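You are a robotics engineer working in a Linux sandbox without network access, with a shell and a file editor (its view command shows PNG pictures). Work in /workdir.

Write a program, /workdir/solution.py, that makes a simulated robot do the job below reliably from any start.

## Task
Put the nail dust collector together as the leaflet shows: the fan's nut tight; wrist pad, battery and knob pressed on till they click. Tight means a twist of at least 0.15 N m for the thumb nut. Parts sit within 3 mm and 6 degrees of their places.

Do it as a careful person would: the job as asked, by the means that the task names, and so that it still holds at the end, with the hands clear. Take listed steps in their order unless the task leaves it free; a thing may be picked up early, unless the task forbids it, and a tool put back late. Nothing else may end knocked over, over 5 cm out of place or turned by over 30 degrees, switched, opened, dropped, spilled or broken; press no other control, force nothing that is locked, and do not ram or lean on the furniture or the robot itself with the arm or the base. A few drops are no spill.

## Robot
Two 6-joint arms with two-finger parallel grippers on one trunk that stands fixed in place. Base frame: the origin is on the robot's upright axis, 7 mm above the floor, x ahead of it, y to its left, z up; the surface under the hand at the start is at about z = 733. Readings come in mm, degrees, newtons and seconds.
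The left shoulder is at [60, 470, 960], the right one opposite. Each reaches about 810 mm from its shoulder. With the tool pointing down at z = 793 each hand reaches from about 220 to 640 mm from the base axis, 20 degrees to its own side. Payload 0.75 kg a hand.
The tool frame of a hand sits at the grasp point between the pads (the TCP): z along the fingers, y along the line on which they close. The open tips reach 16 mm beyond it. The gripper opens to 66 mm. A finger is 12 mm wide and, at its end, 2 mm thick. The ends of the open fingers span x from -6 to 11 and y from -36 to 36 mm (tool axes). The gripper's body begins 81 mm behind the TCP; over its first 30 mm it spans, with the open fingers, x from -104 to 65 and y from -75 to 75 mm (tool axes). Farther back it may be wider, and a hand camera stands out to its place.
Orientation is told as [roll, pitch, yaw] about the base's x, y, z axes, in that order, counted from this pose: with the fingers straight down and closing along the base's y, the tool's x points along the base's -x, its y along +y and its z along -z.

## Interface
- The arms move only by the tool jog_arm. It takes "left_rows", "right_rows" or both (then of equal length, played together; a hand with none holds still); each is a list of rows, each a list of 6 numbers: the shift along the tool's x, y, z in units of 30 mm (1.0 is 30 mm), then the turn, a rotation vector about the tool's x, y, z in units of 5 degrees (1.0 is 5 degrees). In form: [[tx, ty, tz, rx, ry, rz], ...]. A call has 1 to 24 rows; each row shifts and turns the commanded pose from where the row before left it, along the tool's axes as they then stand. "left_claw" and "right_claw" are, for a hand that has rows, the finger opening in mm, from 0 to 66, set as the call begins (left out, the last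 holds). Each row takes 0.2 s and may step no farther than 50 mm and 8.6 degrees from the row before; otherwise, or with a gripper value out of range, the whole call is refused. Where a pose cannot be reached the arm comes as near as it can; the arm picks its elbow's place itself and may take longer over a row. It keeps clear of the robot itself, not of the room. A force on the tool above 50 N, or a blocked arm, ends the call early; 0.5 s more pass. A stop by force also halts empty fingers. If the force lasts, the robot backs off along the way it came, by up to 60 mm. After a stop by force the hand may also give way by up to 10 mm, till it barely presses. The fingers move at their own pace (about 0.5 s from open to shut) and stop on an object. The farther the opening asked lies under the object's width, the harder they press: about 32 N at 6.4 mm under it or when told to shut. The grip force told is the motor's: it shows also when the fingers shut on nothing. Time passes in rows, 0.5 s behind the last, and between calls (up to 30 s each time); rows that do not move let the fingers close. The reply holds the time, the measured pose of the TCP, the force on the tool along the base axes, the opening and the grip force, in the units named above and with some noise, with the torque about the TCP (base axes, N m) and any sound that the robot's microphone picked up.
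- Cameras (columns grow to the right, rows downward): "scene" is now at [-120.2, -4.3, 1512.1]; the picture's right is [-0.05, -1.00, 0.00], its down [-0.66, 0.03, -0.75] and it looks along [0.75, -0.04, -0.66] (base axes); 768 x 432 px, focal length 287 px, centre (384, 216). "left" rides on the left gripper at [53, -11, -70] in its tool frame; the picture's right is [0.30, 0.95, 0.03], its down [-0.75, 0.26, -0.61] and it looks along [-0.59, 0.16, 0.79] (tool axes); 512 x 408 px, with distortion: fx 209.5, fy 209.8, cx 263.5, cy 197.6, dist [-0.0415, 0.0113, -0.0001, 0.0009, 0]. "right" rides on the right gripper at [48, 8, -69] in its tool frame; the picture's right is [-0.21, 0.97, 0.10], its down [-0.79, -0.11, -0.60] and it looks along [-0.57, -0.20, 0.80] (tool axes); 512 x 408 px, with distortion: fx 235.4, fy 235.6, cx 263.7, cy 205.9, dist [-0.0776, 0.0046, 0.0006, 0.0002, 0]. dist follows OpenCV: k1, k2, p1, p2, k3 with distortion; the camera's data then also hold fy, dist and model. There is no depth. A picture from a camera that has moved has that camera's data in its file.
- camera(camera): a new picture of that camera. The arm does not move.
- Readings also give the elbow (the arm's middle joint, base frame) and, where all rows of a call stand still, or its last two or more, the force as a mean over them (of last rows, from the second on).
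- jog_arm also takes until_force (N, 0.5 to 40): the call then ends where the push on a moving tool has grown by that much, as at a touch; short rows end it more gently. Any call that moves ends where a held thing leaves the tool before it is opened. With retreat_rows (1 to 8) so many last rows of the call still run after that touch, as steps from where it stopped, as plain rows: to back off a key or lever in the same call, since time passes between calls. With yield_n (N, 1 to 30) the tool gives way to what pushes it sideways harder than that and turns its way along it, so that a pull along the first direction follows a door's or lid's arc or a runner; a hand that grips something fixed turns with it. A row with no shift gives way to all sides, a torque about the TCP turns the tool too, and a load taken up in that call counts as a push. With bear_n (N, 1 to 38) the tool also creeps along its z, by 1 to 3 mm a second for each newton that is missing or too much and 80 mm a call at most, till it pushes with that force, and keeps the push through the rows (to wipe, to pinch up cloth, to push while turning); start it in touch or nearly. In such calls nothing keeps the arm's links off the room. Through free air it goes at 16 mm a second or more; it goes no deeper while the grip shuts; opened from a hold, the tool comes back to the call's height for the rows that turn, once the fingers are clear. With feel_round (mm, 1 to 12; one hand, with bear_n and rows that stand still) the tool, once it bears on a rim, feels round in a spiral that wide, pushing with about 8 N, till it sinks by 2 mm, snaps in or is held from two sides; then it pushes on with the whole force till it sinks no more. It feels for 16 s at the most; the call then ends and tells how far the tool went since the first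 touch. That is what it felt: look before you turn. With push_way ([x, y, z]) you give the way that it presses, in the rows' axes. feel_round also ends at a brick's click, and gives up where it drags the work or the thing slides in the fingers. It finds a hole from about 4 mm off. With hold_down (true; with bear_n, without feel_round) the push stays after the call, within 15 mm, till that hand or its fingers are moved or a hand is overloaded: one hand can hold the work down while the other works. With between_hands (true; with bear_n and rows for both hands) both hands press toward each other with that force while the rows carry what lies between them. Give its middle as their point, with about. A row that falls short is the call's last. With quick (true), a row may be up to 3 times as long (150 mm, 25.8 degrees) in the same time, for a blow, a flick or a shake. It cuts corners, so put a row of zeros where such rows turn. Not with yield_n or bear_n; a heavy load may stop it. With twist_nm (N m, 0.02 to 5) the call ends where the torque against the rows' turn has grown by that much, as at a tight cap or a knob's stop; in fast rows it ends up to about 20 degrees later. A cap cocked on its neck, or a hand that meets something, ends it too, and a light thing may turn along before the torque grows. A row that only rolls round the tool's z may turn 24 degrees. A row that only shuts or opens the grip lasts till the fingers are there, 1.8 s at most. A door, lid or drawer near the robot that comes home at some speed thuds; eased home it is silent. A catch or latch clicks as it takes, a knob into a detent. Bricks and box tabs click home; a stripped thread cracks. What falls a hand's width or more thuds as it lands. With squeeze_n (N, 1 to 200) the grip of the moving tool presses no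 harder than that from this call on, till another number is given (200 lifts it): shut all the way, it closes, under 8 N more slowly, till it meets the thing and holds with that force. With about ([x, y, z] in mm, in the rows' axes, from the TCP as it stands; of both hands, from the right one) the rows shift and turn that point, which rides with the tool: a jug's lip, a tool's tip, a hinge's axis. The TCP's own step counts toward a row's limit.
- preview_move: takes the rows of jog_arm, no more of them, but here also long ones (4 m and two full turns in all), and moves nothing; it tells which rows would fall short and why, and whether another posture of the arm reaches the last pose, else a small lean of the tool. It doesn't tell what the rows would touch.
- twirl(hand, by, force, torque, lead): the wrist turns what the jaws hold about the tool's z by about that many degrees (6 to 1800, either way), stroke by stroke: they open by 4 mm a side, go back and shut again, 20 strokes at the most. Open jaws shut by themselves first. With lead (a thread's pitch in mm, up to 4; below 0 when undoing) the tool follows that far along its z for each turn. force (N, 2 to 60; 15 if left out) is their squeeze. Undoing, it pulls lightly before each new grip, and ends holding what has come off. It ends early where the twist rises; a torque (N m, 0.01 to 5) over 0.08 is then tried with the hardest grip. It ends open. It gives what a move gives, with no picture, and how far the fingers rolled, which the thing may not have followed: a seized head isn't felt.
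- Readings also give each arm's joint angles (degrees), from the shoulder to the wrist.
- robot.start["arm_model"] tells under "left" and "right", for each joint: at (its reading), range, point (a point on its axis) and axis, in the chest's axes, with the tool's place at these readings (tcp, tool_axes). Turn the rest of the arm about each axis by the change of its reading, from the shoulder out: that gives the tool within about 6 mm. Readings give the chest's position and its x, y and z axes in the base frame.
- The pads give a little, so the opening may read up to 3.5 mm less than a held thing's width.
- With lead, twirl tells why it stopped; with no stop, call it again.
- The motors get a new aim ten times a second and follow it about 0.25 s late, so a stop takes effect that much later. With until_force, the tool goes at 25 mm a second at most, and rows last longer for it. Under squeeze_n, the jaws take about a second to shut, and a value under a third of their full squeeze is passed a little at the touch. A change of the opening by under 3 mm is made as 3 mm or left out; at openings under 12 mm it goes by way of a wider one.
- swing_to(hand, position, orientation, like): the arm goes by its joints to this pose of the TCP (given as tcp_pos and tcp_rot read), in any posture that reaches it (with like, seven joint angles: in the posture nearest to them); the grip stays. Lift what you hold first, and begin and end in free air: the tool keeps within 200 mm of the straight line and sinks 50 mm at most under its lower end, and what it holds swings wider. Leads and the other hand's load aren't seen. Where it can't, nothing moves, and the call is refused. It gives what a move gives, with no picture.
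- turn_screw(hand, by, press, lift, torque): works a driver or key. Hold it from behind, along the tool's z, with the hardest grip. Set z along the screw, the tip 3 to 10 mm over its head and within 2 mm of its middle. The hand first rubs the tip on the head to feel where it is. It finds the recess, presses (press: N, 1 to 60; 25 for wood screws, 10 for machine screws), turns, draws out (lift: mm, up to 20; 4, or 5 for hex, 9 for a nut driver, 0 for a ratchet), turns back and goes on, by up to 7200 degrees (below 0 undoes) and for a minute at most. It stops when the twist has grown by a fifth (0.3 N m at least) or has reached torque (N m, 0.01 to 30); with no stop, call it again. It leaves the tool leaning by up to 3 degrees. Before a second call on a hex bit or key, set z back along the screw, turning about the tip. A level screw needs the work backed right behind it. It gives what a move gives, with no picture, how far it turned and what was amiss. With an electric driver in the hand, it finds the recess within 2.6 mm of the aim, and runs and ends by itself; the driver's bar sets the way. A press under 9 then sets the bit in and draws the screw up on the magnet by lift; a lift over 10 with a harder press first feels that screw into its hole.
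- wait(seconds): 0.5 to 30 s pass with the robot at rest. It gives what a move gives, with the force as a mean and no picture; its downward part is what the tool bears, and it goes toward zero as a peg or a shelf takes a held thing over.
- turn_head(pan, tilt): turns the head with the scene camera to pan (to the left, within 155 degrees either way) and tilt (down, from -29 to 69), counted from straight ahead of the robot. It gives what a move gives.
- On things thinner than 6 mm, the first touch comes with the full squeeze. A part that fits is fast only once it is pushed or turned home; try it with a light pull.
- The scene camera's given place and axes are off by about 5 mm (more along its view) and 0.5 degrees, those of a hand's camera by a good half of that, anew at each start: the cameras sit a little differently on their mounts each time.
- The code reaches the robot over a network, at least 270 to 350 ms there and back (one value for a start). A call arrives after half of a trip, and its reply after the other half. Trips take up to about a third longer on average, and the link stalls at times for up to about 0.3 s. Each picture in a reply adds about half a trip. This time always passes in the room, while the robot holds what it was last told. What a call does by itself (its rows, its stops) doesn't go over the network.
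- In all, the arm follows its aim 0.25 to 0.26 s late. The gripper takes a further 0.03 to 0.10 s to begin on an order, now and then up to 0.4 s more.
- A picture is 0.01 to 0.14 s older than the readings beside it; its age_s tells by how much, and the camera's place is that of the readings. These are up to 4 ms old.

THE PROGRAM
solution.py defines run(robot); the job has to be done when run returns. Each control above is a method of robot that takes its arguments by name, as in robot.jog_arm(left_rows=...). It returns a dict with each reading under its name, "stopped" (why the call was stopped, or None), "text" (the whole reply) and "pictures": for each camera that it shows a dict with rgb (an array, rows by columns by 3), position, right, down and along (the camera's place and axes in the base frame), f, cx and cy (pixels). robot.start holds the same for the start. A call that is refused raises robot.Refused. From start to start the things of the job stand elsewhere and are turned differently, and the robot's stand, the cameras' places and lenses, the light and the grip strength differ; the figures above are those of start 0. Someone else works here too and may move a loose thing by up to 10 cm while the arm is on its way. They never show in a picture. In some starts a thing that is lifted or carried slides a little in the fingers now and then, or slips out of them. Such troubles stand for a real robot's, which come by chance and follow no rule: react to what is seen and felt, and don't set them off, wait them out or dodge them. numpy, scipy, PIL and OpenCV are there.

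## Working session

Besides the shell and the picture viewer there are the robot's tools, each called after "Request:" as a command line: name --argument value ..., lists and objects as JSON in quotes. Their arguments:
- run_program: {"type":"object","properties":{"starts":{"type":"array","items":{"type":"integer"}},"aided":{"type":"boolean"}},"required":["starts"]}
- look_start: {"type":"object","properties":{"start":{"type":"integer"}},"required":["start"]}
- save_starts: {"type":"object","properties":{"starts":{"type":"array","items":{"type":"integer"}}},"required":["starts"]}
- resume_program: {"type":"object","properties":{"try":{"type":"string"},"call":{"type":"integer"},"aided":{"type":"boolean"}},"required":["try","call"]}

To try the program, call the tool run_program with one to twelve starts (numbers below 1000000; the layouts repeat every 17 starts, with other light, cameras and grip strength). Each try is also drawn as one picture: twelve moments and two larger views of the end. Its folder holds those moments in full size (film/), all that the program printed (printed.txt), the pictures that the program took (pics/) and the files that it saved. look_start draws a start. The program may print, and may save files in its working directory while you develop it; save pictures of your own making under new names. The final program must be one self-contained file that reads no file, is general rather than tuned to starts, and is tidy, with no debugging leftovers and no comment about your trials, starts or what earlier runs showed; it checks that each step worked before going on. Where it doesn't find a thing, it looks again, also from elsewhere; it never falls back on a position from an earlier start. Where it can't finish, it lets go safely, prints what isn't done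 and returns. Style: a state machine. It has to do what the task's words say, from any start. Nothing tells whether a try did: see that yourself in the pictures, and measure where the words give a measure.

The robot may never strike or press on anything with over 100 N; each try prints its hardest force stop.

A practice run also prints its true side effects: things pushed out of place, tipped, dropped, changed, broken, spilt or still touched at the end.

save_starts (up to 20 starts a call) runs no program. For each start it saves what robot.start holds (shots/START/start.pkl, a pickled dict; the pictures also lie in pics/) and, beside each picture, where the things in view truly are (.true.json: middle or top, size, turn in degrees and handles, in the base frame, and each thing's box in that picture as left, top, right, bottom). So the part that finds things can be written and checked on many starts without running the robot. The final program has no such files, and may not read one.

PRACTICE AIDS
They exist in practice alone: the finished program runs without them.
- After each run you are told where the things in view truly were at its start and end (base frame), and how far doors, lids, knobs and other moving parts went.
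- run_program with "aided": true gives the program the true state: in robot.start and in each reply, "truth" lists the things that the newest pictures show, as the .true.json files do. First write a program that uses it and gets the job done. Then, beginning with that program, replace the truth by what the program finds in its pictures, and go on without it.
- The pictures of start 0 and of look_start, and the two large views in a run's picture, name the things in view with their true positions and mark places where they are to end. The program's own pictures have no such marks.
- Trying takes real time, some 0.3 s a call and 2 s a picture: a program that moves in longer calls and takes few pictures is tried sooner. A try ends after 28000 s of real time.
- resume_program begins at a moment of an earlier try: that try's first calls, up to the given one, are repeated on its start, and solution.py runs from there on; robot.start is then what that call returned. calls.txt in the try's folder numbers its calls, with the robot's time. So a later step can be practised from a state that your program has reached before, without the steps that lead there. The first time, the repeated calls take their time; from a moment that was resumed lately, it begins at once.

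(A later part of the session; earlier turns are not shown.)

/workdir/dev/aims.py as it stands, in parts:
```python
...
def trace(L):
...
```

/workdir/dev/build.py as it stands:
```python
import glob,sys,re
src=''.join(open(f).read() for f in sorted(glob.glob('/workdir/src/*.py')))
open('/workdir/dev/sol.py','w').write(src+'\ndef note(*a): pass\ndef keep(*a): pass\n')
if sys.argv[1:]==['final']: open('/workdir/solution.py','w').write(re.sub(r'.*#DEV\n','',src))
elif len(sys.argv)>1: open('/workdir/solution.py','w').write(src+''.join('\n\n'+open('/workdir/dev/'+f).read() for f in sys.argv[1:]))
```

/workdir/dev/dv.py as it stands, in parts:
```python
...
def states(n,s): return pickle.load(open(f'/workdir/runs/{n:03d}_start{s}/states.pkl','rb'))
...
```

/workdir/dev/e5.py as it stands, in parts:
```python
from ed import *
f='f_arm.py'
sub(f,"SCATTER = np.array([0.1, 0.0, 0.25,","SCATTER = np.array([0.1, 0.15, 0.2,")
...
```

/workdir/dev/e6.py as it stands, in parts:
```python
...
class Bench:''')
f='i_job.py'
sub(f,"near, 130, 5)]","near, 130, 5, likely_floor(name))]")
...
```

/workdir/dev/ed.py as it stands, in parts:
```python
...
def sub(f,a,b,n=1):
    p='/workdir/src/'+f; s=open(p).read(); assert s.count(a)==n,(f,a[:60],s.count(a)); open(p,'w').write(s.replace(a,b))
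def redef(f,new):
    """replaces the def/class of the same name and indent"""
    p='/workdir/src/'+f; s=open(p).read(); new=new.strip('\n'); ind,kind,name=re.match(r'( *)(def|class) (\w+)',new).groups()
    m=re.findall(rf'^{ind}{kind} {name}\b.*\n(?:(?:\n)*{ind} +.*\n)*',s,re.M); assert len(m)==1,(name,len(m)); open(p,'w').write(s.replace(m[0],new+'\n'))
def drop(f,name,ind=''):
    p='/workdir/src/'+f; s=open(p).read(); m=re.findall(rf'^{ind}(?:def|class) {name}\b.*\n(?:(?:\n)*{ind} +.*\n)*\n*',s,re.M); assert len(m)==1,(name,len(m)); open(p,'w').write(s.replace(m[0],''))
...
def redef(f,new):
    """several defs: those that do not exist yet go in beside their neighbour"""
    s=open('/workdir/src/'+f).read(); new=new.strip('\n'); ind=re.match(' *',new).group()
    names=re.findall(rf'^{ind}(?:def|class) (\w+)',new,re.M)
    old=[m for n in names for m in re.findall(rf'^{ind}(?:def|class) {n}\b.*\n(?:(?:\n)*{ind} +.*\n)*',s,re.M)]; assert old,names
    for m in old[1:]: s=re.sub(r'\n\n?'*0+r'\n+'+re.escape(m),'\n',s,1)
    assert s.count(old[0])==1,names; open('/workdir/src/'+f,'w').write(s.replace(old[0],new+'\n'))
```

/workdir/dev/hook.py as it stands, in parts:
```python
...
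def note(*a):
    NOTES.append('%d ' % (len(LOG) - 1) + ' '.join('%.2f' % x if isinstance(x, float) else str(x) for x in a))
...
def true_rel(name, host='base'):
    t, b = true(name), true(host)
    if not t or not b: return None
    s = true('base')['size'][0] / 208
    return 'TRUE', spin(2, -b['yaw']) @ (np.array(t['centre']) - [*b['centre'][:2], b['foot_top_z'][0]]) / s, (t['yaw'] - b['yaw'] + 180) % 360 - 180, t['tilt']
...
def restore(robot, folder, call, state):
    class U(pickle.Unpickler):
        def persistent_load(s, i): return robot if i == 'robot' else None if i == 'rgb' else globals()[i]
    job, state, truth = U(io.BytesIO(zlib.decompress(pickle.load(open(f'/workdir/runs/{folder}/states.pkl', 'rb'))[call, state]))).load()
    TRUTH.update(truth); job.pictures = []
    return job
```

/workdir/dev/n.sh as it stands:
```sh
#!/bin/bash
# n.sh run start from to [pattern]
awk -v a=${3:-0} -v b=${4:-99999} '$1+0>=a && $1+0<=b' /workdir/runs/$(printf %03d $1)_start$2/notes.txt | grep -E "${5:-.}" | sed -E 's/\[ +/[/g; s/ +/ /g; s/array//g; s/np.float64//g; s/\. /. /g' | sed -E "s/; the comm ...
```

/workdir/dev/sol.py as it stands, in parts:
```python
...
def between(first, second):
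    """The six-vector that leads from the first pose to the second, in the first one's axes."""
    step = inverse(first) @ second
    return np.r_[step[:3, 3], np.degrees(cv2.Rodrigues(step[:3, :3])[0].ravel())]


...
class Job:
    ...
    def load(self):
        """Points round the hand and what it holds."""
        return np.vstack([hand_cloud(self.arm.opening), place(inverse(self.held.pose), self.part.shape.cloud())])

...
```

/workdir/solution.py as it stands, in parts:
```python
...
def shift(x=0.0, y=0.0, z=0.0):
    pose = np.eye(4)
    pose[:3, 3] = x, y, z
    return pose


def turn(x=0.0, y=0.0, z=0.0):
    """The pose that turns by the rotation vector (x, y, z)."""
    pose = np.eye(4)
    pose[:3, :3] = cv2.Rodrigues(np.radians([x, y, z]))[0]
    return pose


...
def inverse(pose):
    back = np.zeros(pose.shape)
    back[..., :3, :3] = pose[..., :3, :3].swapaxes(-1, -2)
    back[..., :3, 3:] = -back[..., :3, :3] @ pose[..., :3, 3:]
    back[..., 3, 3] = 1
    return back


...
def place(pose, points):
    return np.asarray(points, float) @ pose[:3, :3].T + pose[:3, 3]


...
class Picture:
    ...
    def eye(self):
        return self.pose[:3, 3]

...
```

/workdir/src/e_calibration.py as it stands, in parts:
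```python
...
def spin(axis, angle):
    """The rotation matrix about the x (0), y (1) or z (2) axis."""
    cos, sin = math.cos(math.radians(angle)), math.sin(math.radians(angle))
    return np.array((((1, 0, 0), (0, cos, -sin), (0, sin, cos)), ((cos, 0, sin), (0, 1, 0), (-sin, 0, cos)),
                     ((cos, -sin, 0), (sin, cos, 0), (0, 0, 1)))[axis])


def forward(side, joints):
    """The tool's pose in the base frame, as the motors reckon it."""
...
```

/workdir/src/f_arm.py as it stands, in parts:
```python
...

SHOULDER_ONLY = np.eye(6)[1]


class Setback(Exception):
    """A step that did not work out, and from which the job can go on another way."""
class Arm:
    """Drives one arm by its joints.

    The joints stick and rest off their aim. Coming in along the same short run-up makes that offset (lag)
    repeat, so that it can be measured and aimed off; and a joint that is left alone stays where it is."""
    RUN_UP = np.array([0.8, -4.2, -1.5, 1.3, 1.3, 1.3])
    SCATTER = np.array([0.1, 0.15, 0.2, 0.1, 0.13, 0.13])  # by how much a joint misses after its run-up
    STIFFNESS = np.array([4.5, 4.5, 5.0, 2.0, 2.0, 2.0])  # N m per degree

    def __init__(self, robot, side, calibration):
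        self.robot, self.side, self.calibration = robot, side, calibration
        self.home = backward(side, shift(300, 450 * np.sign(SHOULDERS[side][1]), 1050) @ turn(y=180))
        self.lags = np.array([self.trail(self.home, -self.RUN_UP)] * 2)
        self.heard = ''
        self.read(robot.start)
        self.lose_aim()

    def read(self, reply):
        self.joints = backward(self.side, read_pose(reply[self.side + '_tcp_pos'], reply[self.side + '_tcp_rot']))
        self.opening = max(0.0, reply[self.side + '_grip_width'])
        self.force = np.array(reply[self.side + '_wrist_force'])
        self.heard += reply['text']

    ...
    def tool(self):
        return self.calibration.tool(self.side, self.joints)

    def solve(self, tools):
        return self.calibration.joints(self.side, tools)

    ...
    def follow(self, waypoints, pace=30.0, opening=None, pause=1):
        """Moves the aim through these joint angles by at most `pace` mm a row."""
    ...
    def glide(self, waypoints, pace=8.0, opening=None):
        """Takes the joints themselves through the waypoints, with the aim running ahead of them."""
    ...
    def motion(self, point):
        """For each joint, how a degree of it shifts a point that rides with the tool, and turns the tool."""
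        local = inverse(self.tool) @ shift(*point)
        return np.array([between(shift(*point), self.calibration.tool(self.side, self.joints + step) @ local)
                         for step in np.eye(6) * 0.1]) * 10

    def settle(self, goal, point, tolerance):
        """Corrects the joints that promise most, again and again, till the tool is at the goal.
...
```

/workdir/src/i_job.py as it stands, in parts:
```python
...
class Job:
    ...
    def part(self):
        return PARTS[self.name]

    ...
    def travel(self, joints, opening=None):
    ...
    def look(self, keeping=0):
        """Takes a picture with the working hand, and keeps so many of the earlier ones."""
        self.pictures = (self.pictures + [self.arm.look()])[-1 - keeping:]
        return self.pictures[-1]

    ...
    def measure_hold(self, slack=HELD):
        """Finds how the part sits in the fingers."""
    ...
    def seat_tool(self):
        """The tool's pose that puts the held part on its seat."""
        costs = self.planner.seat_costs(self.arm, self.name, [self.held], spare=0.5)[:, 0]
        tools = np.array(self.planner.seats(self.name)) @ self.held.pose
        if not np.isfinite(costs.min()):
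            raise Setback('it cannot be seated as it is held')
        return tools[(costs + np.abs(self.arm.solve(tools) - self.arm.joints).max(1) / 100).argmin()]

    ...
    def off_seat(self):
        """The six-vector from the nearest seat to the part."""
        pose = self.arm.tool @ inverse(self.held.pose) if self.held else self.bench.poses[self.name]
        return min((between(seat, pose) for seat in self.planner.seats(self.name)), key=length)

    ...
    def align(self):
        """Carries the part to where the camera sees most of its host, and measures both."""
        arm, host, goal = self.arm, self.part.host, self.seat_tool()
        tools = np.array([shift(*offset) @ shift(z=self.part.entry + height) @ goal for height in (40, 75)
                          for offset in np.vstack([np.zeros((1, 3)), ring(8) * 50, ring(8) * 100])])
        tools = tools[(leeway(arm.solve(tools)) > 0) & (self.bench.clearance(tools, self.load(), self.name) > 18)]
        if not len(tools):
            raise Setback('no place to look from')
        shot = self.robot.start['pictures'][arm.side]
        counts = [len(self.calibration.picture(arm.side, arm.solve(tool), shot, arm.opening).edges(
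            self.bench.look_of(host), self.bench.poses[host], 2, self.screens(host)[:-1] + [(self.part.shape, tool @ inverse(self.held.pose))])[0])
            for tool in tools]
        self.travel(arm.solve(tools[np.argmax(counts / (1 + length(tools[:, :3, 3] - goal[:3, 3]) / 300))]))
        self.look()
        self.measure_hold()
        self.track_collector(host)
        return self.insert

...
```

```bash
cd /workdir/dev; cat > q1.py <<'E'
from aims import *
L=load(21,3); T=trace(L); T=T[3:]
G=np.array([t[3]-t[2] for t in T]).reshape(-1,3,6); Q=np.array([t[3] for t in T]).reshape(-1,3,6)
print('glide',G[:,0].mean(0),G[:,0].std(0)); print('settle',G[:,1].mean(0),G[:,1].std(0))
for v in range(4): print(v,G[v::4,2].mean(0),G[v::4,2].std(0))
for k in range(0,64,4): print(Q[k,1].round(0),G[k,1],G[k,2])
print(L[6][2]['text']); print(L[6][1])
E
python q1.py
```

```text
glide [-0.04  0.13  0.59  0.08 -0.45 -0.09] [0.13 0.19 0.37 0.13 0.3  0.23]
settle [ 0.05  0.29  0.16  0.23 -0.17 -0.04] [0.14 0.17 0.31 0.22 0.36 0.28]
0 [ 0.04  0.1   0.38  0.06 -0.44 -0.07] [0.09 0.13 0.32 0.17 0.34 0.16]
1 [ 0.01  0.13  0.41  0.08 -0.41 -0.04] [0.04 0.15 0.11 0.1  0.28 0.15]
2 [ 0.01  0.14  0.33  0.16 -0.41 -0.14] [0.13 0.14 0.22 0.21 0.28 0.24]
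3 [ 0.    0.17  0.36  0.03 -0.29 -0.05] [0.05 0.15 0.13 0.12 0.25 0.11]
[48. 34. 75.  1. 64. -1.] [ 0.09  0.43 -0.01  0.15  0.35 -0.03] [ 0.07  0.16  0.01  0.16  0.27 -0.15]
[52. 24. 95. -0. 41.  2.] [ 0.21  0.51 -0.29 -0.17  0.57  0.26] [ 0.16  0.22 -0.03 -0.23 -0.01  0.17]
[50. 26. 92. -1. 43.  2.] [-0.05  0.56 -0.23  0.23  0.26  0.07] [-0.01  0.34  0.05 -0.12 -0.16 -0.09]
[ 53.  21. 102.  -2.  28.   4.] [0.2  0.16 0.26 0.25 0.   0.09] [ 0.13  0.19  0.29  0.34 -0.12 -0.21]
[52. 30. 82. -0. 59.  1.] [ 0.05  0.33  0.08  0.16  0.13 -0.14] [ 0.02 -0.03  0.25  0.17 -0.2  -0.18]
[50. 29. 84. -0. 53.  1.] [ 0.2   0.27  0.47  0.23 -0.24 -0.07] [ 0.13 -0.12  0.77  0.15 -0.41 -0.19]
[51. 37. 68.  1. 73.  0.] [ 0.12  0.49 -0.29  0.26  0.5   0.36] [ 0.12  0.    0.28  0.17 -0.26 -0.12]
[48. 29. 85.  1. 47. -3.] [ 0.2  -0.02  0.83  0.44 -0.76  0.1 ] [ 0.07  0.03  0.79  0.16 -0.45 -0.11]
[48. 40. 64.  0. 74. -3.] [ 0.01  0.47  0.2   0.32 -0.36 -0.12] [ 0.03  0.06  0.78 -0.02 -0.82 -0.09]
[49. 37. 69.  0. 71. -1.] [-0.18  0.12  0.55  0.35 -0.36 -0.04] [-0.18 -0.08  1.12  0.03 -1.05  0.07]
[50. 30. 84. -0. 51. -1.] [ 0.05  0.26  0.19 -0.05 -0.37 -0.06] [ 0.04  0.08  0.51 -0.05 -0.87 -0.07]
[48. 27. 90.  1. 42. -2.] [-0.06  0.34  0.08  0.09 -0.34  0.15] [-0.09  0.02  0.4   0.16 -0.67 -0.03]
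[47. 27. 91.  2. 38. -3.] [ 0.11  0.29 -0.08  0.07 -0.06  0.23] [ 0.07  0.31  0.2  -0.1  -0.65  0.13]
[48. 26. 94.  1. 34. -4.] [ 0.09  0.18  0.42 -0.02 -0.48 -0.08] [ 0.03  0.19  0.41  0.35 -0.76 -0.46]
[51. 34. 76. -0. 66.  1.] [ 0.02  0.17  0.45 -0.08 -0.74  0.16] [ 0.04  0.1   0.31 -0.18 -0.6   0.22]
[50. 27. 89. -0. 47.  1.] [ 0.05  0.53 -0.26 -0.3  -0.15  0.39] [-0.06  0.11  0.01 -0.07 -0.33  0.03]
time: 13.0
left_tcp_pos: [300.8, 449.5, 1045.0]
left_tcp_rot: [0.1, 1.4, 0.1]
left_wrist_force: [3.7, -0.1, 1.2]
left_moment: [0.03, 0.11, 0.01]
left_grip_width: 66.1
left_finger_force: 0.0
left_joint angles: [4.8, -21.2, 0.0, 114.4, 0.0, 88.2, 4.9]
left_elbow: [7.2, 474.2, 1260.9]
right_tcp_pos: [407.7, -77.7, 869.2]
right_tcp_rot: [1.0, -6.2, 48.4]
right_wrist_force: [0.9, 0.5, 1.9]
right_moment: [-0.1, 0.09, 0.01]
right_grip_width: 66.1
right_finger_force: 0.1
right_joint angles: [48.0, 35.1, 0.0, 75.1, 1.1, 63.6, -0.9]
right_elbow: [208.3, -306.0, 1171.0]
right joints allow a turn about the tool's z of: [170.0, -170.0]
chest position: [-0.1, -0.2, 960.0]
chest axes: [[1.0, 0.0, 0.0], [0.0, 1.0, 0.0], [0.0, 0.0, 1.0]]
head pan, tilt: [-10.3, 45.2]
{'right_rows': [[0.0023461907804725496, -0.00011443875726892353, 0.008025629751409724, -2.4420364560551004e-05, 0.005393229271303237, 8.4041914536636e-05], [0.019689235224744077, -0.0009536749297978986, 0.066921438900863, -0.00020373169595622973, 0.04499407629265538, 0.0007011362069442092], [0.01968923522473839, -0.0009536749297978986, 0.0669214389008592, -0.0002037316959568792, 0.04499407629265539, 0.0007011362069418859], [0.019689235224744077, -0.0009536749298016882, 0.066921438900863, -0.00020373169595339167, 0.044994076292007516, 0.0007011362069330971], [0.019689235224742183, -0.0009536749297960038, 0.0669214389008592, -0.00020373169595669943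, 0.04499407629265538, 0.0007011362069428537], [0.0, 0.0, 0.0, 0.0, 0.0, 0.0]]}
```

```bash
cd /workdir/dev; cat > q1.py <<'E'
from aims import *
L=load(21,3); T=trace(L); T=T[3:]
R=np.array([np.delete(L[t[0]][2]['right_joint angles'],2) for t in T]); Q=np.array([t[3] for t in T]); A=np.array([t[2] for t in T])
print((R-Q).mean(0),(R-Q).std(0))
G=(R-A).reshape(-1,3,6)
for k in range(3): print(G[:,k].mean(0),G[:,k].std(0))
G=(Q-A).reshape(-1,3,6)
print(np.corrcoef(G[:,1].T))
P=np.array([forward('right',q) for q in Q]).reshape(-1,3,4,4)
for v in range(4):
    D=[]
    for k in range(v,64,4):
        d=spin(2,-Q[3*k,0])@(P[k,2,:3,3]-P[k,1,:3,3]); D.append(np.r_[d,between(P[k,1],P[k,2])[3:]])
    print(v,np.mean(D,0),np.std(D,0))
for k in range(0,24): print(A[3*k+1]-A[3*k],G[k,0],G[k,1])
E
python q1.py; sed -n 1,75p ../src/e_calibration.py
```

```text
[-0.    0.01 -0.03  0.01  0.07 -0.06] [0.03 0.04 0.05 0.06 0.06 0.08]
[-0.04  0.13  0.56  0.08 -0.39 -0.14] [0.13 0.19 0.37 0.12 0.29 0.23]
[ 0.05  0.3   0.13  0.23 -0.1  -0.08] [0.14 0.16 0.3  0.23 0.34 0.29]
[ 0.01  0.15  0.34  0.1  -0.32 -0.15] [0.09 0.14 0.21 0.17 0.29 0.18]
[[ 1.   -0.15 -0.11 -0.5   0.39  0.72]
 [-0.15  1.   -0.74 -0.16  0.33 -0.1 ]
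 [-0.11 -0.74  1.    0.12 -0.71 -0.01]
 [-0.5  -0.16  0.12  1.   -0.01 -0.73]
 [ 0.39  0.33 -0.71 -0.01  1.    0.11]
 [ 0.72 -0.1  -0.01 -0.73  0.11  1.  ]]
0 [-1.09 -0.51 -6.51  0.07  0.52 -0.14] [0.52 0.48 1.23 0.14 0.15 0.15]
1 [ 0.12  0.27 -5.96 -0.06  0.24  0.  ] [0.77 0.37 1.15 0.07 0.27 0.1 ]
2 [-1.26 -0.51 -7.08  0.12  0.56 -0.1 ] [0.69 0.62 1.59 0.14 0.23 0.08]
3 [-0.02  0.11 -6.06 -0.03  0.34 -0.03] [0.64 0.5  1.   0.08 0.21 0.06]
[-1.04 -0.    1.63  0.88  0.51  0.61] [-0.12 -0.03  0.74 -0.    0.08 -0.02] [ 0.09  0.43 -0.01  0.15  0.35 -0.03]
[ 0.48  0.    0.61 -0.78  0.76 -0.5 ] [-0.2   0.37  0.46  0.07 -0.28 -0.45] [ 0.01  0.55 -0.16  0.37  0.26 -0.54]
[-0.25 -0.    0.06 -1.    0.09  0.44] [ 0.04  0.1   0.89  0.09 -0.18 -0.26] [-0.12  0.16  0.27  0.46  0.2  -0.31]
[ 0.84  0.    1.37  0.05  0.13 -0.37] [-0.29  0.22  0.54  0.09  0.   -0.27] [-0.07  0.47  0.02  0.28  0.18 -0.16]
[-0.1  -0.   -0.13  0.93  1.17 -0.43] [-0.14  0.42 -0.03  0.2   0.05 -0.27] [ 0.21  0.51 -0.29 -0.17  0.57  0.26]
[ 0.34  0.    0.78  0.53 -0.8   0.4 ] [ 0.15  0.41  0.6   0.01 -0.3  -0.08] [ 0.23  0.58 -0.27 -0.13  0.21  0.23]
[ 0.42  0.    0.65 -0.73 -0.03 -0.85] [-0.09  0.24 -0.04 -0.07  0.09  0.27] [ 0.27  0.34 -0.15  0.25  0.47  0.08]
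[-0.39  0.    0.81 -0.85 -1.07  0.31] [ 0.29  0.2   0.61  0.05 -0.07 -0.05] [ 0.28  0.19 -0.02  0.25  0.33  0.16]
[-0.75  0.    0.73 -0.92  0.01  0.7 ] [-0.09  0.33  0.68 -0.08 -0.21  0.25] [-0.05  0.56 -0.23  0.23  0.26  0.07]
[0.15 0.   0.14 0.74 1.2  0.07] [ 0.    0.14 -0.07  0.31  0.17 -0.29] [-0.01  0.18  0.19  0.38 -0.09 -0.13]
[0.21 0.   0.83 0.62 0.17 1.01] [ 0.13  0.21  0.49  0.2  -0.02  0.  ] [ 0.06  0.39 -0.1   0.34  0.38 -0.06]
[ 0.7  -0.   -1.07  0.88  1.26  0.76] [ 0.15 -0.14  0.37 -0.22 -0.05  0.42] [ 0.4  -0.01  0.23 -0.05  0.22  0.28]
[ 0.93 -0.   -0.14 -0.39  0.9   1.  ] [ 0.14  0.17  0.18  0.14  0.12 -0.19] [0.2  0.16 0.26 0.25 0.   0.09]
[ 0.04  0.    0.08  0.21 -0.02 -0.79] [ 0.05  0.18  0.52  0.05 -0.08 -0.14] [ 0.06  0.55 -0.65  0.17  0.36 -0.11]
[ 0.67  0.    1.86 -0.72  0.43 -0.72] [ 0.08 -0.08  1.32  0.16 -0.61 -0.02] [ 0.42  0.37  0.01 -0.01  0.13  0.4 ]
[ 0.78 -0.   -0.58 -0.77  1.08 -0.7 ] [-0.01  0.02  0.3   0.08 -0.12 -0.21] [0.06 0.1  0.18 0.22 0.04 0.03]
[ 0.02  0.    1.62  0.11 -0.67 -0.32] [ 0.11  0.01  0.66  0.06 -0.17 -0.03] [ 0.05  0.33  0.08  0.16  0.13 -0.14]
[ 1.07  0.    0.01 -0.06  1.   -0.56] [ 0.08  0.02  0.7   0.17 -0.31 -0.11] [ 0.15  0.23  0.72  0.12 -0.44 -0.01]
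[-1.06 -0.   -0.27  0.81 -0.68 -0.42] [-0.03  0.25  0.1   0.04 -0.15  0.05] [ 0.07  0.27  0.61 -0.09 -0.43  0.36]
[-0.6   0.    1.89 -0.6   0.48 -1.03] [-0.22  0.04  0.84  0.25 -0.45 -0.2 ] [0.14 0.17 0.2  0.12 0.09 0.1 ]
[ 0.13  0.    1.55 -0.63 -0.71  0.88] [ 0.01  0.11  1.05  0.19 -0.61 -0.35] [ 0.2   0.27  0.47  0.23 -0.24 -0.07]
[-0.16  0.    0.63 -0.88  1.06  0.77] [-0.06  0.11  0.65  0.32 -0.42 -0.49] [-0.03  0.15  0.72  0.4  -0.45 -0.24]
[ 0.7   0.    0.62 -0.76 -0.42  0.32] [-0.14 -0.03  0.53  0.22 -0.54 -0.08] [ 0.02  0.02  0.34  0.46  0.09 -0.25]
[-0.06  0.    1.12  0.31 -0.86 -0.1 ] [ 0.03 -0.01  1.33  0.06 -0.76 -0.13] [ 0.13  0.34 -0.03  0.37  0.4  -0.13]


# ---------------------------------------------------------------- the arms' geometry

SHOULDERS = {'left': np.array([60.0, 470.0, 960.1]), 'right': np.array([60.0, -470.0, 960.1])}
UPPER_ARM, ELBOW_OFFSET, FOREARM, HAND = 300.0, 59.55, 300.0, 199.8
JOINT_RANGE = np.array([[-150, -95, 24, -120, 14, -172], [150, 66, 165, 120, 121, 172]])


def spin(axis, angle):
    """The rotation matrix about the x (0), y (1) or z (2) axis."""
    cos, sin = math.cos(math.radians(angle)), math.sin(math.radians(angle))
    return np.array((((1, 0, 0), (0, cos, -sin), (0, sin, cos)), ((cos, 0, sin), (0, 1, 0), (-sin, 0, cos)),
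                     ((cos, -sin, 0), (sin, cos, 0), (0, 0, 1)))[axis])


def forward(side, joints):
    """The tool's pose in the base frame, as the motors reckon it."""
    axes = spin(2, joints[0]) @ spin(1, joints[1])
    point = SHOULDERS[side] + axes @ (ELBOW_OFFSET, 0, UPPER_ARM)
    axes = axes @ spin(1, joints[2] - 90)
    point = point + axes[:, 0] * FOREARM
    axes = axes @ spin(0, joints[3]) @ spin(1, joints[4]) @ spin(0, joints[5])
    pose = shift(*(point + axes[:, 0] * HAND))
    pose[:3, :3] = axes[:, ::-1] * (-1, 1, 1)
    return pose


def backward(side, poses):
    """The joint angles for which forward() gives these poses; out of reach, the elbow comes out straight."""
    wrist = poses[..., :3, 3] - poses[..., :3, 2] * HAND - SHOULDERS[side]
    reach, upper = length(wrist), math.hypot(ELBOW_OFFSET, UPPER_ARM)
    rise = 90 - arccos(wrist[..., 2] / reach)
    shoulder = bearing((ELBOW_OFFSET, UPPER_ARM)) - rise - arccos((upper ** 2 + reach ** 2 - FOREARM ** 2) / (2 * upper * reach))
    dip = arccos((FOREARM ** 2 + reach ** 2 - upper ** 2) / (2 * FOREARM * reach)) - rise
    outward = unit(wrist * (1, 1, 0))
    along = outward * np.cos(np.radians(dip))[..., None] - UP * np.sin(np.radians(dip))[..., None]
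    across = np.cross(UP, outward)
    hand = np.stack([along, across, np.cross(along, across)], -2) @ poses[..., :3, :3]
    return np.stack([bearing((wrist[..., 0], wrist[..., 1])), shoulder, 90 + dip - shoulder,
                     bearing((-hand[..., 2, 2], hand[..., 1, 2])), arccos(hand[..., 0, 2]),
                     bearing((-hand[..., 0, 0], hand[..., 0, 1]))], -1)


def leeway(joints):
    """How far the joint that is nearest to an end of its working range is from it."""
    return np.minimum(joints - JOINT_RANGE[0], JOINT_RANGE[1] - joints).min(-1)


def read_pose(position, angles):
    pose = shift(*position)
    pose[:3, :3] = spin(2, angles[2]) @ spin(1, angles[1]) @ spin(0, angles[0]) * (-1, 1, -1)
    return pose


def pose_angles(pose):
    axes = pose[:3, :3] * (-1, 1, -1)
    return [bearing((axes[2, 2], axes[2, 1])), arccos(axes[2, 0]) - 90, bearing(axes[:, 0])]


def shot_pose(shot):
    left, _, right = np.linalg.svd(np.c_[shot['right'], shot['down'], shot['along']])
    pose = shift(*shot['position'])
    pose[:3, :3] = left @ right
    return pose


def finger_hulls(opening):
    """Convex pieces of both fingers, as points in the tool's frame."""
    sections = [np.array([(x, y, z) for x in (x0, x1) for y in (y0, y1)]) for z, x0, x1, y0, y1 in FINGER]
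    pieces = [np.vstack(pair) for pair in zip(sections, sections[1:])]
    pieces.append(lattice((0, 10, -55), (22, 44, -31), 100))
    return [(piece + (0, opening / 2, 0)) * (1, side, 1) for piece in pieces for side in (-1, 1)]
```

```bash
cd /workdir/dev; cat > q1.py <<'E'
from dv import *
import json
L=load(19,0)
for t in L[0][2]['truth']: print(t)
print(sorted(states(19,0)))
print(sorted(states(19,3)))
E
python q1.py; W=170 ./n.sh 19 0 290 400
```

```text
{'name': 'dust collector base', 'centre': [526.0, 29.0, 759.0], 'size': [207.0, 157.0, 53.0], 'yaw': -168.0, 'tilt': 0, 'foot_top_z': [733.0, 786.0]}
{'name': 'black fan rotor', 'centre': [584.0, 183.0, 748.0], 'size': [87.0, 88.0, 19.0], 'yaw': -47.0, 'tilt': 0, 'foot_top_z': [738.0, 758.0]}
{'name': 'white fan duct', 'centre': [508.0, 364.0, 777.0], 'size': [121.0, 144.0, 77.0], 'yaw': 47.0, 'tilt': 0, 'foot_top_z': [738.0, 815.0]}
{'name': 'teal carbon filter', 'centre': [477.0, -335.0, 746.0], 'size': [104.0, 104.0, 15.0], 'yaw': 8.0, 'tilt': 0, 'foot_top_z': [738.0, 754.0]}
{'name': 'yellow pleated filter', 'centre': [435.0, -205.0, 746.0], 'size': [104.0, 104.0, 15.0], 'yaw': 104.0, 'tilt': 0, 'foot_top_z': [738.0, 754.0]}
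{'name': 'metal grille', 'centre': [615.0, -144.0, 746.0], 'size': [104.0, 104.0, 15.0], 'yaw': 116.0, 'tilt': 0, 'foot_top_z': [738.0, 754.0]}
{'name': 'thumb nut', 'centre': [403.0, 164.0, 739.0], 'size': [27.0, 27.0, 12.0], 'yaw': -66.0, 'tilt': 0, 'foot_top_z': [733.0, 745.0]}
{'name': 'pink wrist pad', 'centre': [627.0, -289.0, 756.0], 'size': [115.0, 27.0, 32.0], 'yaw': -76.0, 'tilt': 0, 'foot_top_z': [740.0, 772.0]}
{'name': 'blue battery pack', 'centre': [389.0, 451.0, 750.0], 'size': [38.0, 23.0, 67.0], 'yaw': -170.0, 'tilt': 90, 'foot_top_z': [738.0, 762.0]}
{'name': 'black speed knob', 'centre': [690.0, -240.0, 741.0], 'size': [27.0, 27.0, 17.0], 'yaw': -60.0, 'tilt': 0, 'foot_top_z': [733.0, 750.0]}
{'name': 'duct board', 'centre': [499.0, 330.0, 740.0], 'size': [273.0, 288.0, 14.0], 'yaw': -103.0, 'tilt': 0, 'foot_top_z': [733.0, 747.0]}
[(0, 'survey'), (4, 'calibrate'), (30, 'choose'), (33, 'find'), (33, 'make_room'), (37, 'pick'), (37, 'prepare'), (48, 'drag'), (53, 'choose'), (56, 'find'), (60, 'pick'), (60, 'prepare'), (66, 'lift'), (68, 'align'), (70, 'insert'), (94, 'check'), (96, 'choose'), (99, 'find'), (103, 'pick'), (103, 'prepare'), (109, 'lift'), (111, 'align'), (113, 'insert'), (129, 'check'), (131, 'tighten'), (207, 'check'), (209, 'choose'), (211, 'find'), (215, 'pick'), (215, 'prepare'), (225, 'lift'), (227, 'align'), (230, 'insert'), (250, 'check'), (252, 'choose'), (255, 'find'), (259, 'pick'), (259, 'prepare'), (269, 'lift'), (271, 'align'), (273, 'insert'), (285, 'recover'), (289, 'align'), (291, 'insert'), (314, 'check'), (316, 'choose'), (319, 'find'), (323, 'pick'), (323, 'prepare'), (330, 'lift'), (332, 'align'), (334, 'insert'), (357, 'check'), (359, 'choose'), (361, 'find'), (365, 'prepare'), (365, 'recover'), (368, 'choose'), (370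, 'find'), (374, 'prepare'), (374, 'recover'), (377, 'choose'), (379, 'find'), (383, 'prepare'), (383, 'recover'), (386, 'choose'), (388, 'find'), (392, 'prepare'), (392, 'recover'), (395, 'choose'), (397, 'find'), (401, 'prepare')]
[(0, 'survey'), (4, 'calibrate'), (31, 'choose'), (34, 'find'), (38, 'pick'), (38, 'prepare'), (48, 'lift'), (50, 'align'), (52, 'insert'), (64, 'recover'), (68, 'align'), (70, 'insert'), (94, 'check'), (96, 'choose'), (99, 'find'), (103, 'pick'), (103, 'prepare'), (113, 'lift'), (115, 'align'), (117, 'insert'), (130, 'check'), (132, 'tighten'), (206, 'check'), (208, 'choose'), (211, 'find'), (215, 'pick'), (215, 'prepare'), (227, 'lift'), (229, 'align'), (232, 'insert'), (255, 'check'), (257, 'choose'), (260, 'find'), (264, 'pick'), (264, 'prepare'), (279, 'lift'), (281, 'align'), (283, 'insert'), (303, 'check'), (305, 'choose'), (307, 'find'), (311, 'pick'), (311, 'prepare'), (321, 'lift'), (323, 'align'), (325, 'insert'), (342, 'recover'), (346, 'align'), (348, 'insert'), (368, 'recover'), (372, 'align'), (374, 'recover'), (378, 'set_down'), (381, 'recover'), (385, 'set_down')]
291 hold 0 0 0.92 150 [-3.1 0.1 1.9 -0.2 14.1 -0.1] w 6.60
291 track duct 0.90 0.90 97 all 0.91 97 [1. 0.7 0 0 0 0.4]
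291 == insert teal filter right
295 hold 0 0 0.87 151 [-0.2 -0.2 0.1 -0.2 0.4 0 ] w 6.60
295 track duct hidden 17
297 moved 111111 [-0.3 -1.7 0.2 0.1 0.1 -0.3]
298 moved 000111 [0.8 -0.4 -2.1 0.5 -0.2 -0.4]
299 moved 000101 [0.2 -0.1 -2.5 0.6 0.2 -0.3]
300 moved 000001 [1. -0.3 -3. 0.4 0.2 0 ]
301 moved 000101 [0.1 -0.3 -3.1 0.6 0.3 -0.3]
302 moved 000001 [0.1 -0.1 -3.1 0.6 0.3 -0.2]
303 moved 000001 [-0.1 -0.8 -3.3 0.4 0.4 0 ]
304 moved 000010 [0.6 -1.3 -3.2 0.3 0.2 0 ]
305 moved 100101 [0.2 1.1 -2.5 0.3 -0.7 0.1]
306 moved 000111 [1.4 -0.4 -2.4 0.1 -0.8 -0.1]
307 moved 000101 [0.1 0.3 -2.7 0.3 -0.4 -0.1]
307 settled 11 [0.1 0.3 -2.7 0.3 -0.4 -0.1]
308 down [-1.4 -0.6 33.6 0.2 0.4 0.4] (T([-40.8, 10.9, 99.5]), 1.0, 2)
309 bear 5 {'feel_round': 4} [0.3 0.9 0.8] stopped in row 4 (right hand): it sank and bears again, or is held from two sides
310 felt [2.6 1.4 0.5 -0.6 -3.1 -0.1] (T([-38. , 13.3, 67.3]), 0.0, 0)
312 hold 0 0 0.69 149 [0.5 -0.1 0.3 0.4 -3.4 0 ] w 6.60
312 in [-0.6 0.3 0.9 -0.2 0.3 -0.2] (T([-38. , 13.3, 67.3]), 0.0, 0)
314 == check teal filter right
316 track duct 0.76 0.76 205 all 0.77 205 [-1.4 -0.4 0.2 0 0 -0.3]
316 check 0.87 216 [0.1 0.6 1. 0 0.4 -0.1] (T([-38. , 13.3, 67.3]), 0.0, 0)
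316 == choose teal filter right
319 follow [0.97, 0.97, 0.53, 0.44] [1.3 5.5 0 0 0 -1. ]
319 == find yellow filter right
321 recognise yellow filter 0.83 268 268 [441.6 -204.6 6.4 -0.2 0.2 104.5] moved 6.94
323 track yellow filter 0.79 0.79 234 all 0.80 501 [0.1 0.1 0.4 0.2 0 0.1]
323 == prepare yellow filter right
323 plan 1.50 right tilt 10.00 lean 0 at [-5.1 0 24.4]
323 == pick yellow filter right
326 track yellow filter 0.80 0.80 205 all 0.76 708 [0.2 0 0 0 -0.2 0 ]
326 miss [1.7 -0.1 -25.6 -0.3 -0.1 0.4]
327 moved 111111 [1.7 -0.8 1. 0.1 -0.2 -0.1]
328 moved 100101 [-0.3 -1. -0.6 -0.7 -0.4 0.2]
328 settled 2 [-0.3 -1. -0.6 -0.7 -0.4 0.2]
329 track yellow filter 0.69 0.69 185 all 0.78 625 [0.3 0 0 -0.1 0.1 0 ]
329 miss [-1.1 -0.6 0.5 -0.1 -0.7 -0.2]
330 == lift yellow filter right
332 hold 0 0 0.76 143 [-0.1 0.1 -0.1 -0.6 -0.2 0.1] w 6.60
332 {'name': 'yellow pleated filter', 'centre': [435.0, -205.0, 795.0], 'size': [104.0, 104.0, 15.0], 'yaw': 105.0, 'tilt': 0, 'foot_top_z': [787.0, 803.0]}
332 == align yellow filter right
334 hold 0 0 0.74 142 [0 0.2 0 0.3 0.1 0 ] w 6.60
334 track duct 0.75 0.75 81 all 0.75 81 [0.1 0.4 0 0 0 0.3]
334 == insert yellow filter right
337 hold 0 0 0.72 142 [0 0.2 0 0.3 -0.1 0 ] w 6.60
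337 track duct 0.87 0.87 31 all 0.63 97 [-0.7 0.3 0 0 0 0.1]
339 moved 001011 [-1.9 -1.8 -5. 0 -0.4 0 ]
340 moved 001010 [-0.6 -0.7 -0.9 0.2 -0.5 0.2]
341 moved 000011 [-1.4 -1.4 -3.8 0 -0.4 0.2]
342 moved 001011 [-1.4 -1. -1.2 -0.1 -0.4 -0.1]
343 moved 000111 [-0.5 -2.1 -2.7 -0.3 -0.6 0 ]
344 moved 001100 [0.1 -0.4 -3.4 0.1 -0.7 0 ]
345 moved 001110 [-0.1 1.2 0.8 0.5 -0.5 0.1]
346 moved 000111 [-0.1 -1.3 -1.3 -0.2 -0.7 0 ]
347 moved 000110 [-0.3 -0.5 -1.5 0.1 -0.5 0.3]
347 settled 9 [-0.3 -0.5 -1.5 0.1 -0.5 0.3]
348 down [0.8 -0.5 15.2 0.3 0.1 0.1] (T([-38.3, 12.3, 97.5]), 0.0, 0)
349 sink [0.2 -1.3 11.2 -0.2 0.2 0 ] [0.1 1.6 6.3] (T([-38.6, 11.4, 93.4]), 0.0, 0)
350 sink [-0.5 -1.4 9. -0.3 0.3 0 ] [-1.4 0 7. ] (T([-39.5, 11.6, 91.4]), 0.0, 1)
351 sink [-0.7 -1.5 7.3 -0.4 0.3 0 ] [0.2 0.7 8.3] (T([-39.5, 11.6, 89.4]), 0.0, 1)
352 bear 5 {'feel_round': 4} [-4.1 -4.3 -1.6] stopped in row 4 (right hand): it sank and bears again, or is held from two sides
353 felt [-0.8 -1.6 1. -0.2 0.1 -0.1] (T([-39.5, 11.6, 83.4]), 0.0, 0)
355 hold 12 28 0.49 142 [-0.1 0.1 0.2 -0.2 0.1 -0.2] w 6.60
355 in [0 0.1 1.2 0 0.2 -0.2] (T([-39.5, 11.6, 83.4]), 0.0, 0)
357 == check yellow filter right
359 track duct 0.70 0.72 197 all 0.75 198 [1.8 1.2 -0.3 0 0 -0.4]
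359 check 0.86 241 [-0.4 -0.8 0.7 -0.4 -0.7 -0.1] (T([-39.5, 11.6, 82.4]), 0.0, 0)
359 == choose yellow filter right
361 follow [0.93, 0.94, 0.66, 0.44] [0.3 5.1 0.3 0.1 0.1 -0.9]
361 == find grille right
363 recognise grille 0.99 284 284 [622. -142. 5.3 0 0 116. ] moved 10.04
365 track grille 0.99 0.99 253 all 0.99 536 [-0.2 0.1 0.2 0.2 0 0 ]
365 == prepare grille right
365 relay inf inf 94
365 SETBACK no grasp reaches it
365 == recover grille right
368 == choose grille right
370 follow [0.93, 0.94, 0.66, 0.46] [0.3 5.1 0.3 0.1 0.1 -0.9]
370 == find grille right
372 recognise grille 0.99 284 284 [621.7 -142.1 5.1 -0.1 0 116. ] moved 10.02
374 track grille 0.98 0.98 254 all 0.99 537 [-0.1 0.1 0.7 0.3 -0.2 0 ]
374 == prepare grille right
374 relay inf inf 96
374 SETBACK no grasp reaches it
374 == recover grille right
377 == choose grille right
379 follow [0.93, 0.94, 0.67, 0.47] [0.3 5.1 0.3 0.1 0.1 -0.9]
379 == find grille right
381 recognise grille 0.99 284 284 [621.9 -142. 5.3 -0.1 0.1 116. ] moved 10.02
383 track grille 0.98 0.98 249 all 0.99 532 [-0.1 0.1 0.2 0.2 -0.1 0 ]
383 == prepare grille right
383 relay inf inf 96
383 SETBACK no grasp reaches it
383 == recover grille right
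386 == choose grille right
388 follow [0.93, 0.94, 0.66, 0.46] [0.3 5.1 0.3 0.1 0.1 -0.9]
388 == find grille right
390 recognise grille 1.00 284 284 [621.8 -142. 5.3 0.1 -0.1 115.9] moved 10.09
392 track grille 0.99 0.99 248 all 0.99 531 [-0.1 0.1 0.7 0.4 0 0 ]
392 == prepare grille right
392 relay inf inf 94
392 SETBACK no grasp reaches it
392 == recover grille right
395 == choose grille right
397 follow [0.93, 0.95, 0.66, 0.46] [0.3 5.1 0.3 0.1 0.1 -0.9]
397 == find grille right
399 recognise grille 1.00 284 284 [621.9 -142.4 5.8 0 -0.1 116. ] moved 9.63
```

```bash
cd /workdir/dev; cat > p.py <<'E'
from ed import *
sub('f_arm.py','''SHOULDER_ONLY = np.eye(6)[1]


''','')
sub('f_arm.py','''    STIFFNESS =''','''    SINKING = np.array([0.0, 0.15, 0.35, 0.1, -0.25, -0.1])  # where the joints rest from their aim after a small move down
    STIFFNESS =''')
sub('f_arm.py','''        self.heard = \'\'
''','''        self.heard = \'\'
        self.first_shot = robot.start['pictures'][side]
''')
drop('f_arm.py','dip','    ')
redef('f_arm.py','''
    def creep(self, vector, point):
        """Shifts a point that rides with the tool a little way down or aside, by the shoulder and the wrist alone."""
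        change = np.linalg.pinv(self.motion(point)[:, [0, 1, 2, 5]].T * (0, 1, 0, 1, 1, 1)) @ (*vector, 0)
        self.follow([self.joints + change + np.clip(change, -0.2, 0.2) * (0, 0, 0, 1, 1, 1) - self.SINKING], 5)

    def descend(self, goal, point, tolerance, height, overshoot):
        """Settles that high over the goal, on the arc along which the shoulder then takes the point there."""
        local = place(inverse(goal), point)
        self.glide([self.solve(shift(z=height + 14) @ goal)], 5)
        way = self.motion(place(self.tool, local))[1, :3]
        way /= way[2]
        self.settle(shift(*way * height) @ goal, point + way * height, tolerance)
        self.creep(way * (point[2] - overshoot - place(self.tool, local)[2]), place(self.tool, local))
''')
sub('i_job.py','''        shot = self.robot.start['pictures'][arm.side]
''','')
sub('i_job.py','arm.solve(tool), shot, arm.opening','arm.solve(tool), arm.first_shot, arm.opening')
E
python p.py
python - <<'E'
s=open('hook.py').read()
s=s.replace("None if i == 'rgb'","np.zeros((408, 512, 3), np.float32) if i == 'rgb'")
s=s.replace("    return job\n","    for a in job.arms: a.__dict__.setdefault('first_shot', dict(rgb=np.zeros((408, 512, 3)), f=220, cx=260, cy=200))\n    return job\n")
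open('hook.py','w').write(s)
E
cat > t_ins.py <<'E'
def run(robot):
    job=restore(robot,'019_start0',273,'insert'); arm=job.arm; part=job.part
    for k in range(12):
        sx,sy=[(1,1),(-1,1),(-1,-1),(1,-1)][k%4]
        job.travel(arm.solve(shift(z=part.entry + 35) @ job.seat_tool()))
        seat=job.seat_tool()@inverse(job.held.pose); corner=np.array([52*sx,52*sy,0.])
        lean,inset,depth=3,2.5,5.5
        pose=seat@shift(*corner)@shift(-inset*sx,-inset*sy,part.entry-depth)@turn(-lean*sy,lean*sx)@shift(*-corner)
        def at(): return place(arm.tool@inverse(job.held.pose),corner)
        def say(w): note(w,place(inverse(seat),at())-corner-(0,0,part.entry),job.off_seat()-(0,0,part.entry,0,0,0),arm.force)
        arm.descend(pose@job.held.pose,place(pose,corner),(1,2,1,.4),11,0); say('down')
        arm.creep(seat[:3,:3]@(5*sx,5*sy,0),at()); say('swung')
        arm.creep((0,0,-7),at()); say('dipped')
        job.look(); job.measure_hold(); say('RESULT'); note(true_rel(job.name),true_rel('duct'))
        arm.glide([arm.solve(shift(z=part.entry+h)@job.seat_tool()) for h in (-3,10,40)],4)
        job.align(); note(true_rel('duct'))
E
python build.py t_ins.py hook.py && python -c "import ast;ast.parse(open('/workdir/solution.py').read())"
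```

```text
(no output)
```

Request:
resume_program --try "019_start0" --call 273 --aided true

```text
start 0: the program ran to its end; ended at 910 s after 146 calls; force stops 0; side effects: dc carbon is still touched; picture: runs/022_start0/film.png
truly, at the start (base frame, mm): dust collector base middle [526.0, 29.0, 759.0], turned -168.0 degrees; black fan rotor middle [584.0, 183.0, 748.0], turned -47.0 degrees; white fan duct middle [508.0, 364.0, 777.0], turned 47.0 degrees; teal carbon filter middle [477.0, -335.0, 746.0], turned 8.0 degrees; yellow pleated filter middle [435.0, -205.0, 746.0], turned 104.0 degrees; metal grille middle [615.0, -144.0, 746.0], turned 116.0 degrees; thumb nut middle [403.0, 164.0, 739.0], turned -66.0 degrees; pink wrist pad middle [627.0, -289.0, 756.0], turned -76.0 degrees; blue battery pack middle [389.0, 451.0, 750.0], turned -170.0 degrees; black speed knob middle [690.0, -240.0, 741.0], turned -60.0 degrees; duct board middle [499.0, 330.0, 740.0], turned -103.0 degrees
truly, at the end (base frame, mm): dust collector base middle [347.0, -49.0, 759.0], turned -164.0 degrees; black fan rotor middle [387.0, -50.0, 764.0], turned -81.0 degrees; white fan duct middle [384.0, -38.0, 788.0], turned -163.0 degrees; teal carbon filter middle [389.0, -99.0, 902.0], turned 18.0 degrees; yellow pleated filter middle [435.0, -205.0, 746.0], turned 104.0 degrees; metal grille middle [615.0, -144.0, 746.0], turned 116.0 degrees; thumb nut middle [387.0, -49.0, 780.0], turned 40.0 degrees; pink wrist pad middle [627.0, -289.0, 756.0], turned -76.0 degrees; blue battery pack middle [389.0, 451.0, 750.0], turned -170.0 degrees; black speed knob middle [690.0, -240.0, 741.0], turned -60.0 degrees; filter board middle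 [514.0, -249.0, 742.0], turned -76.0 degrees; duct board middle [499.0, 330.0, 740.0], turned -103.0 degrees; leaflet middle [795.0, 80.0, 865.0], turned -83.0 degrees
```

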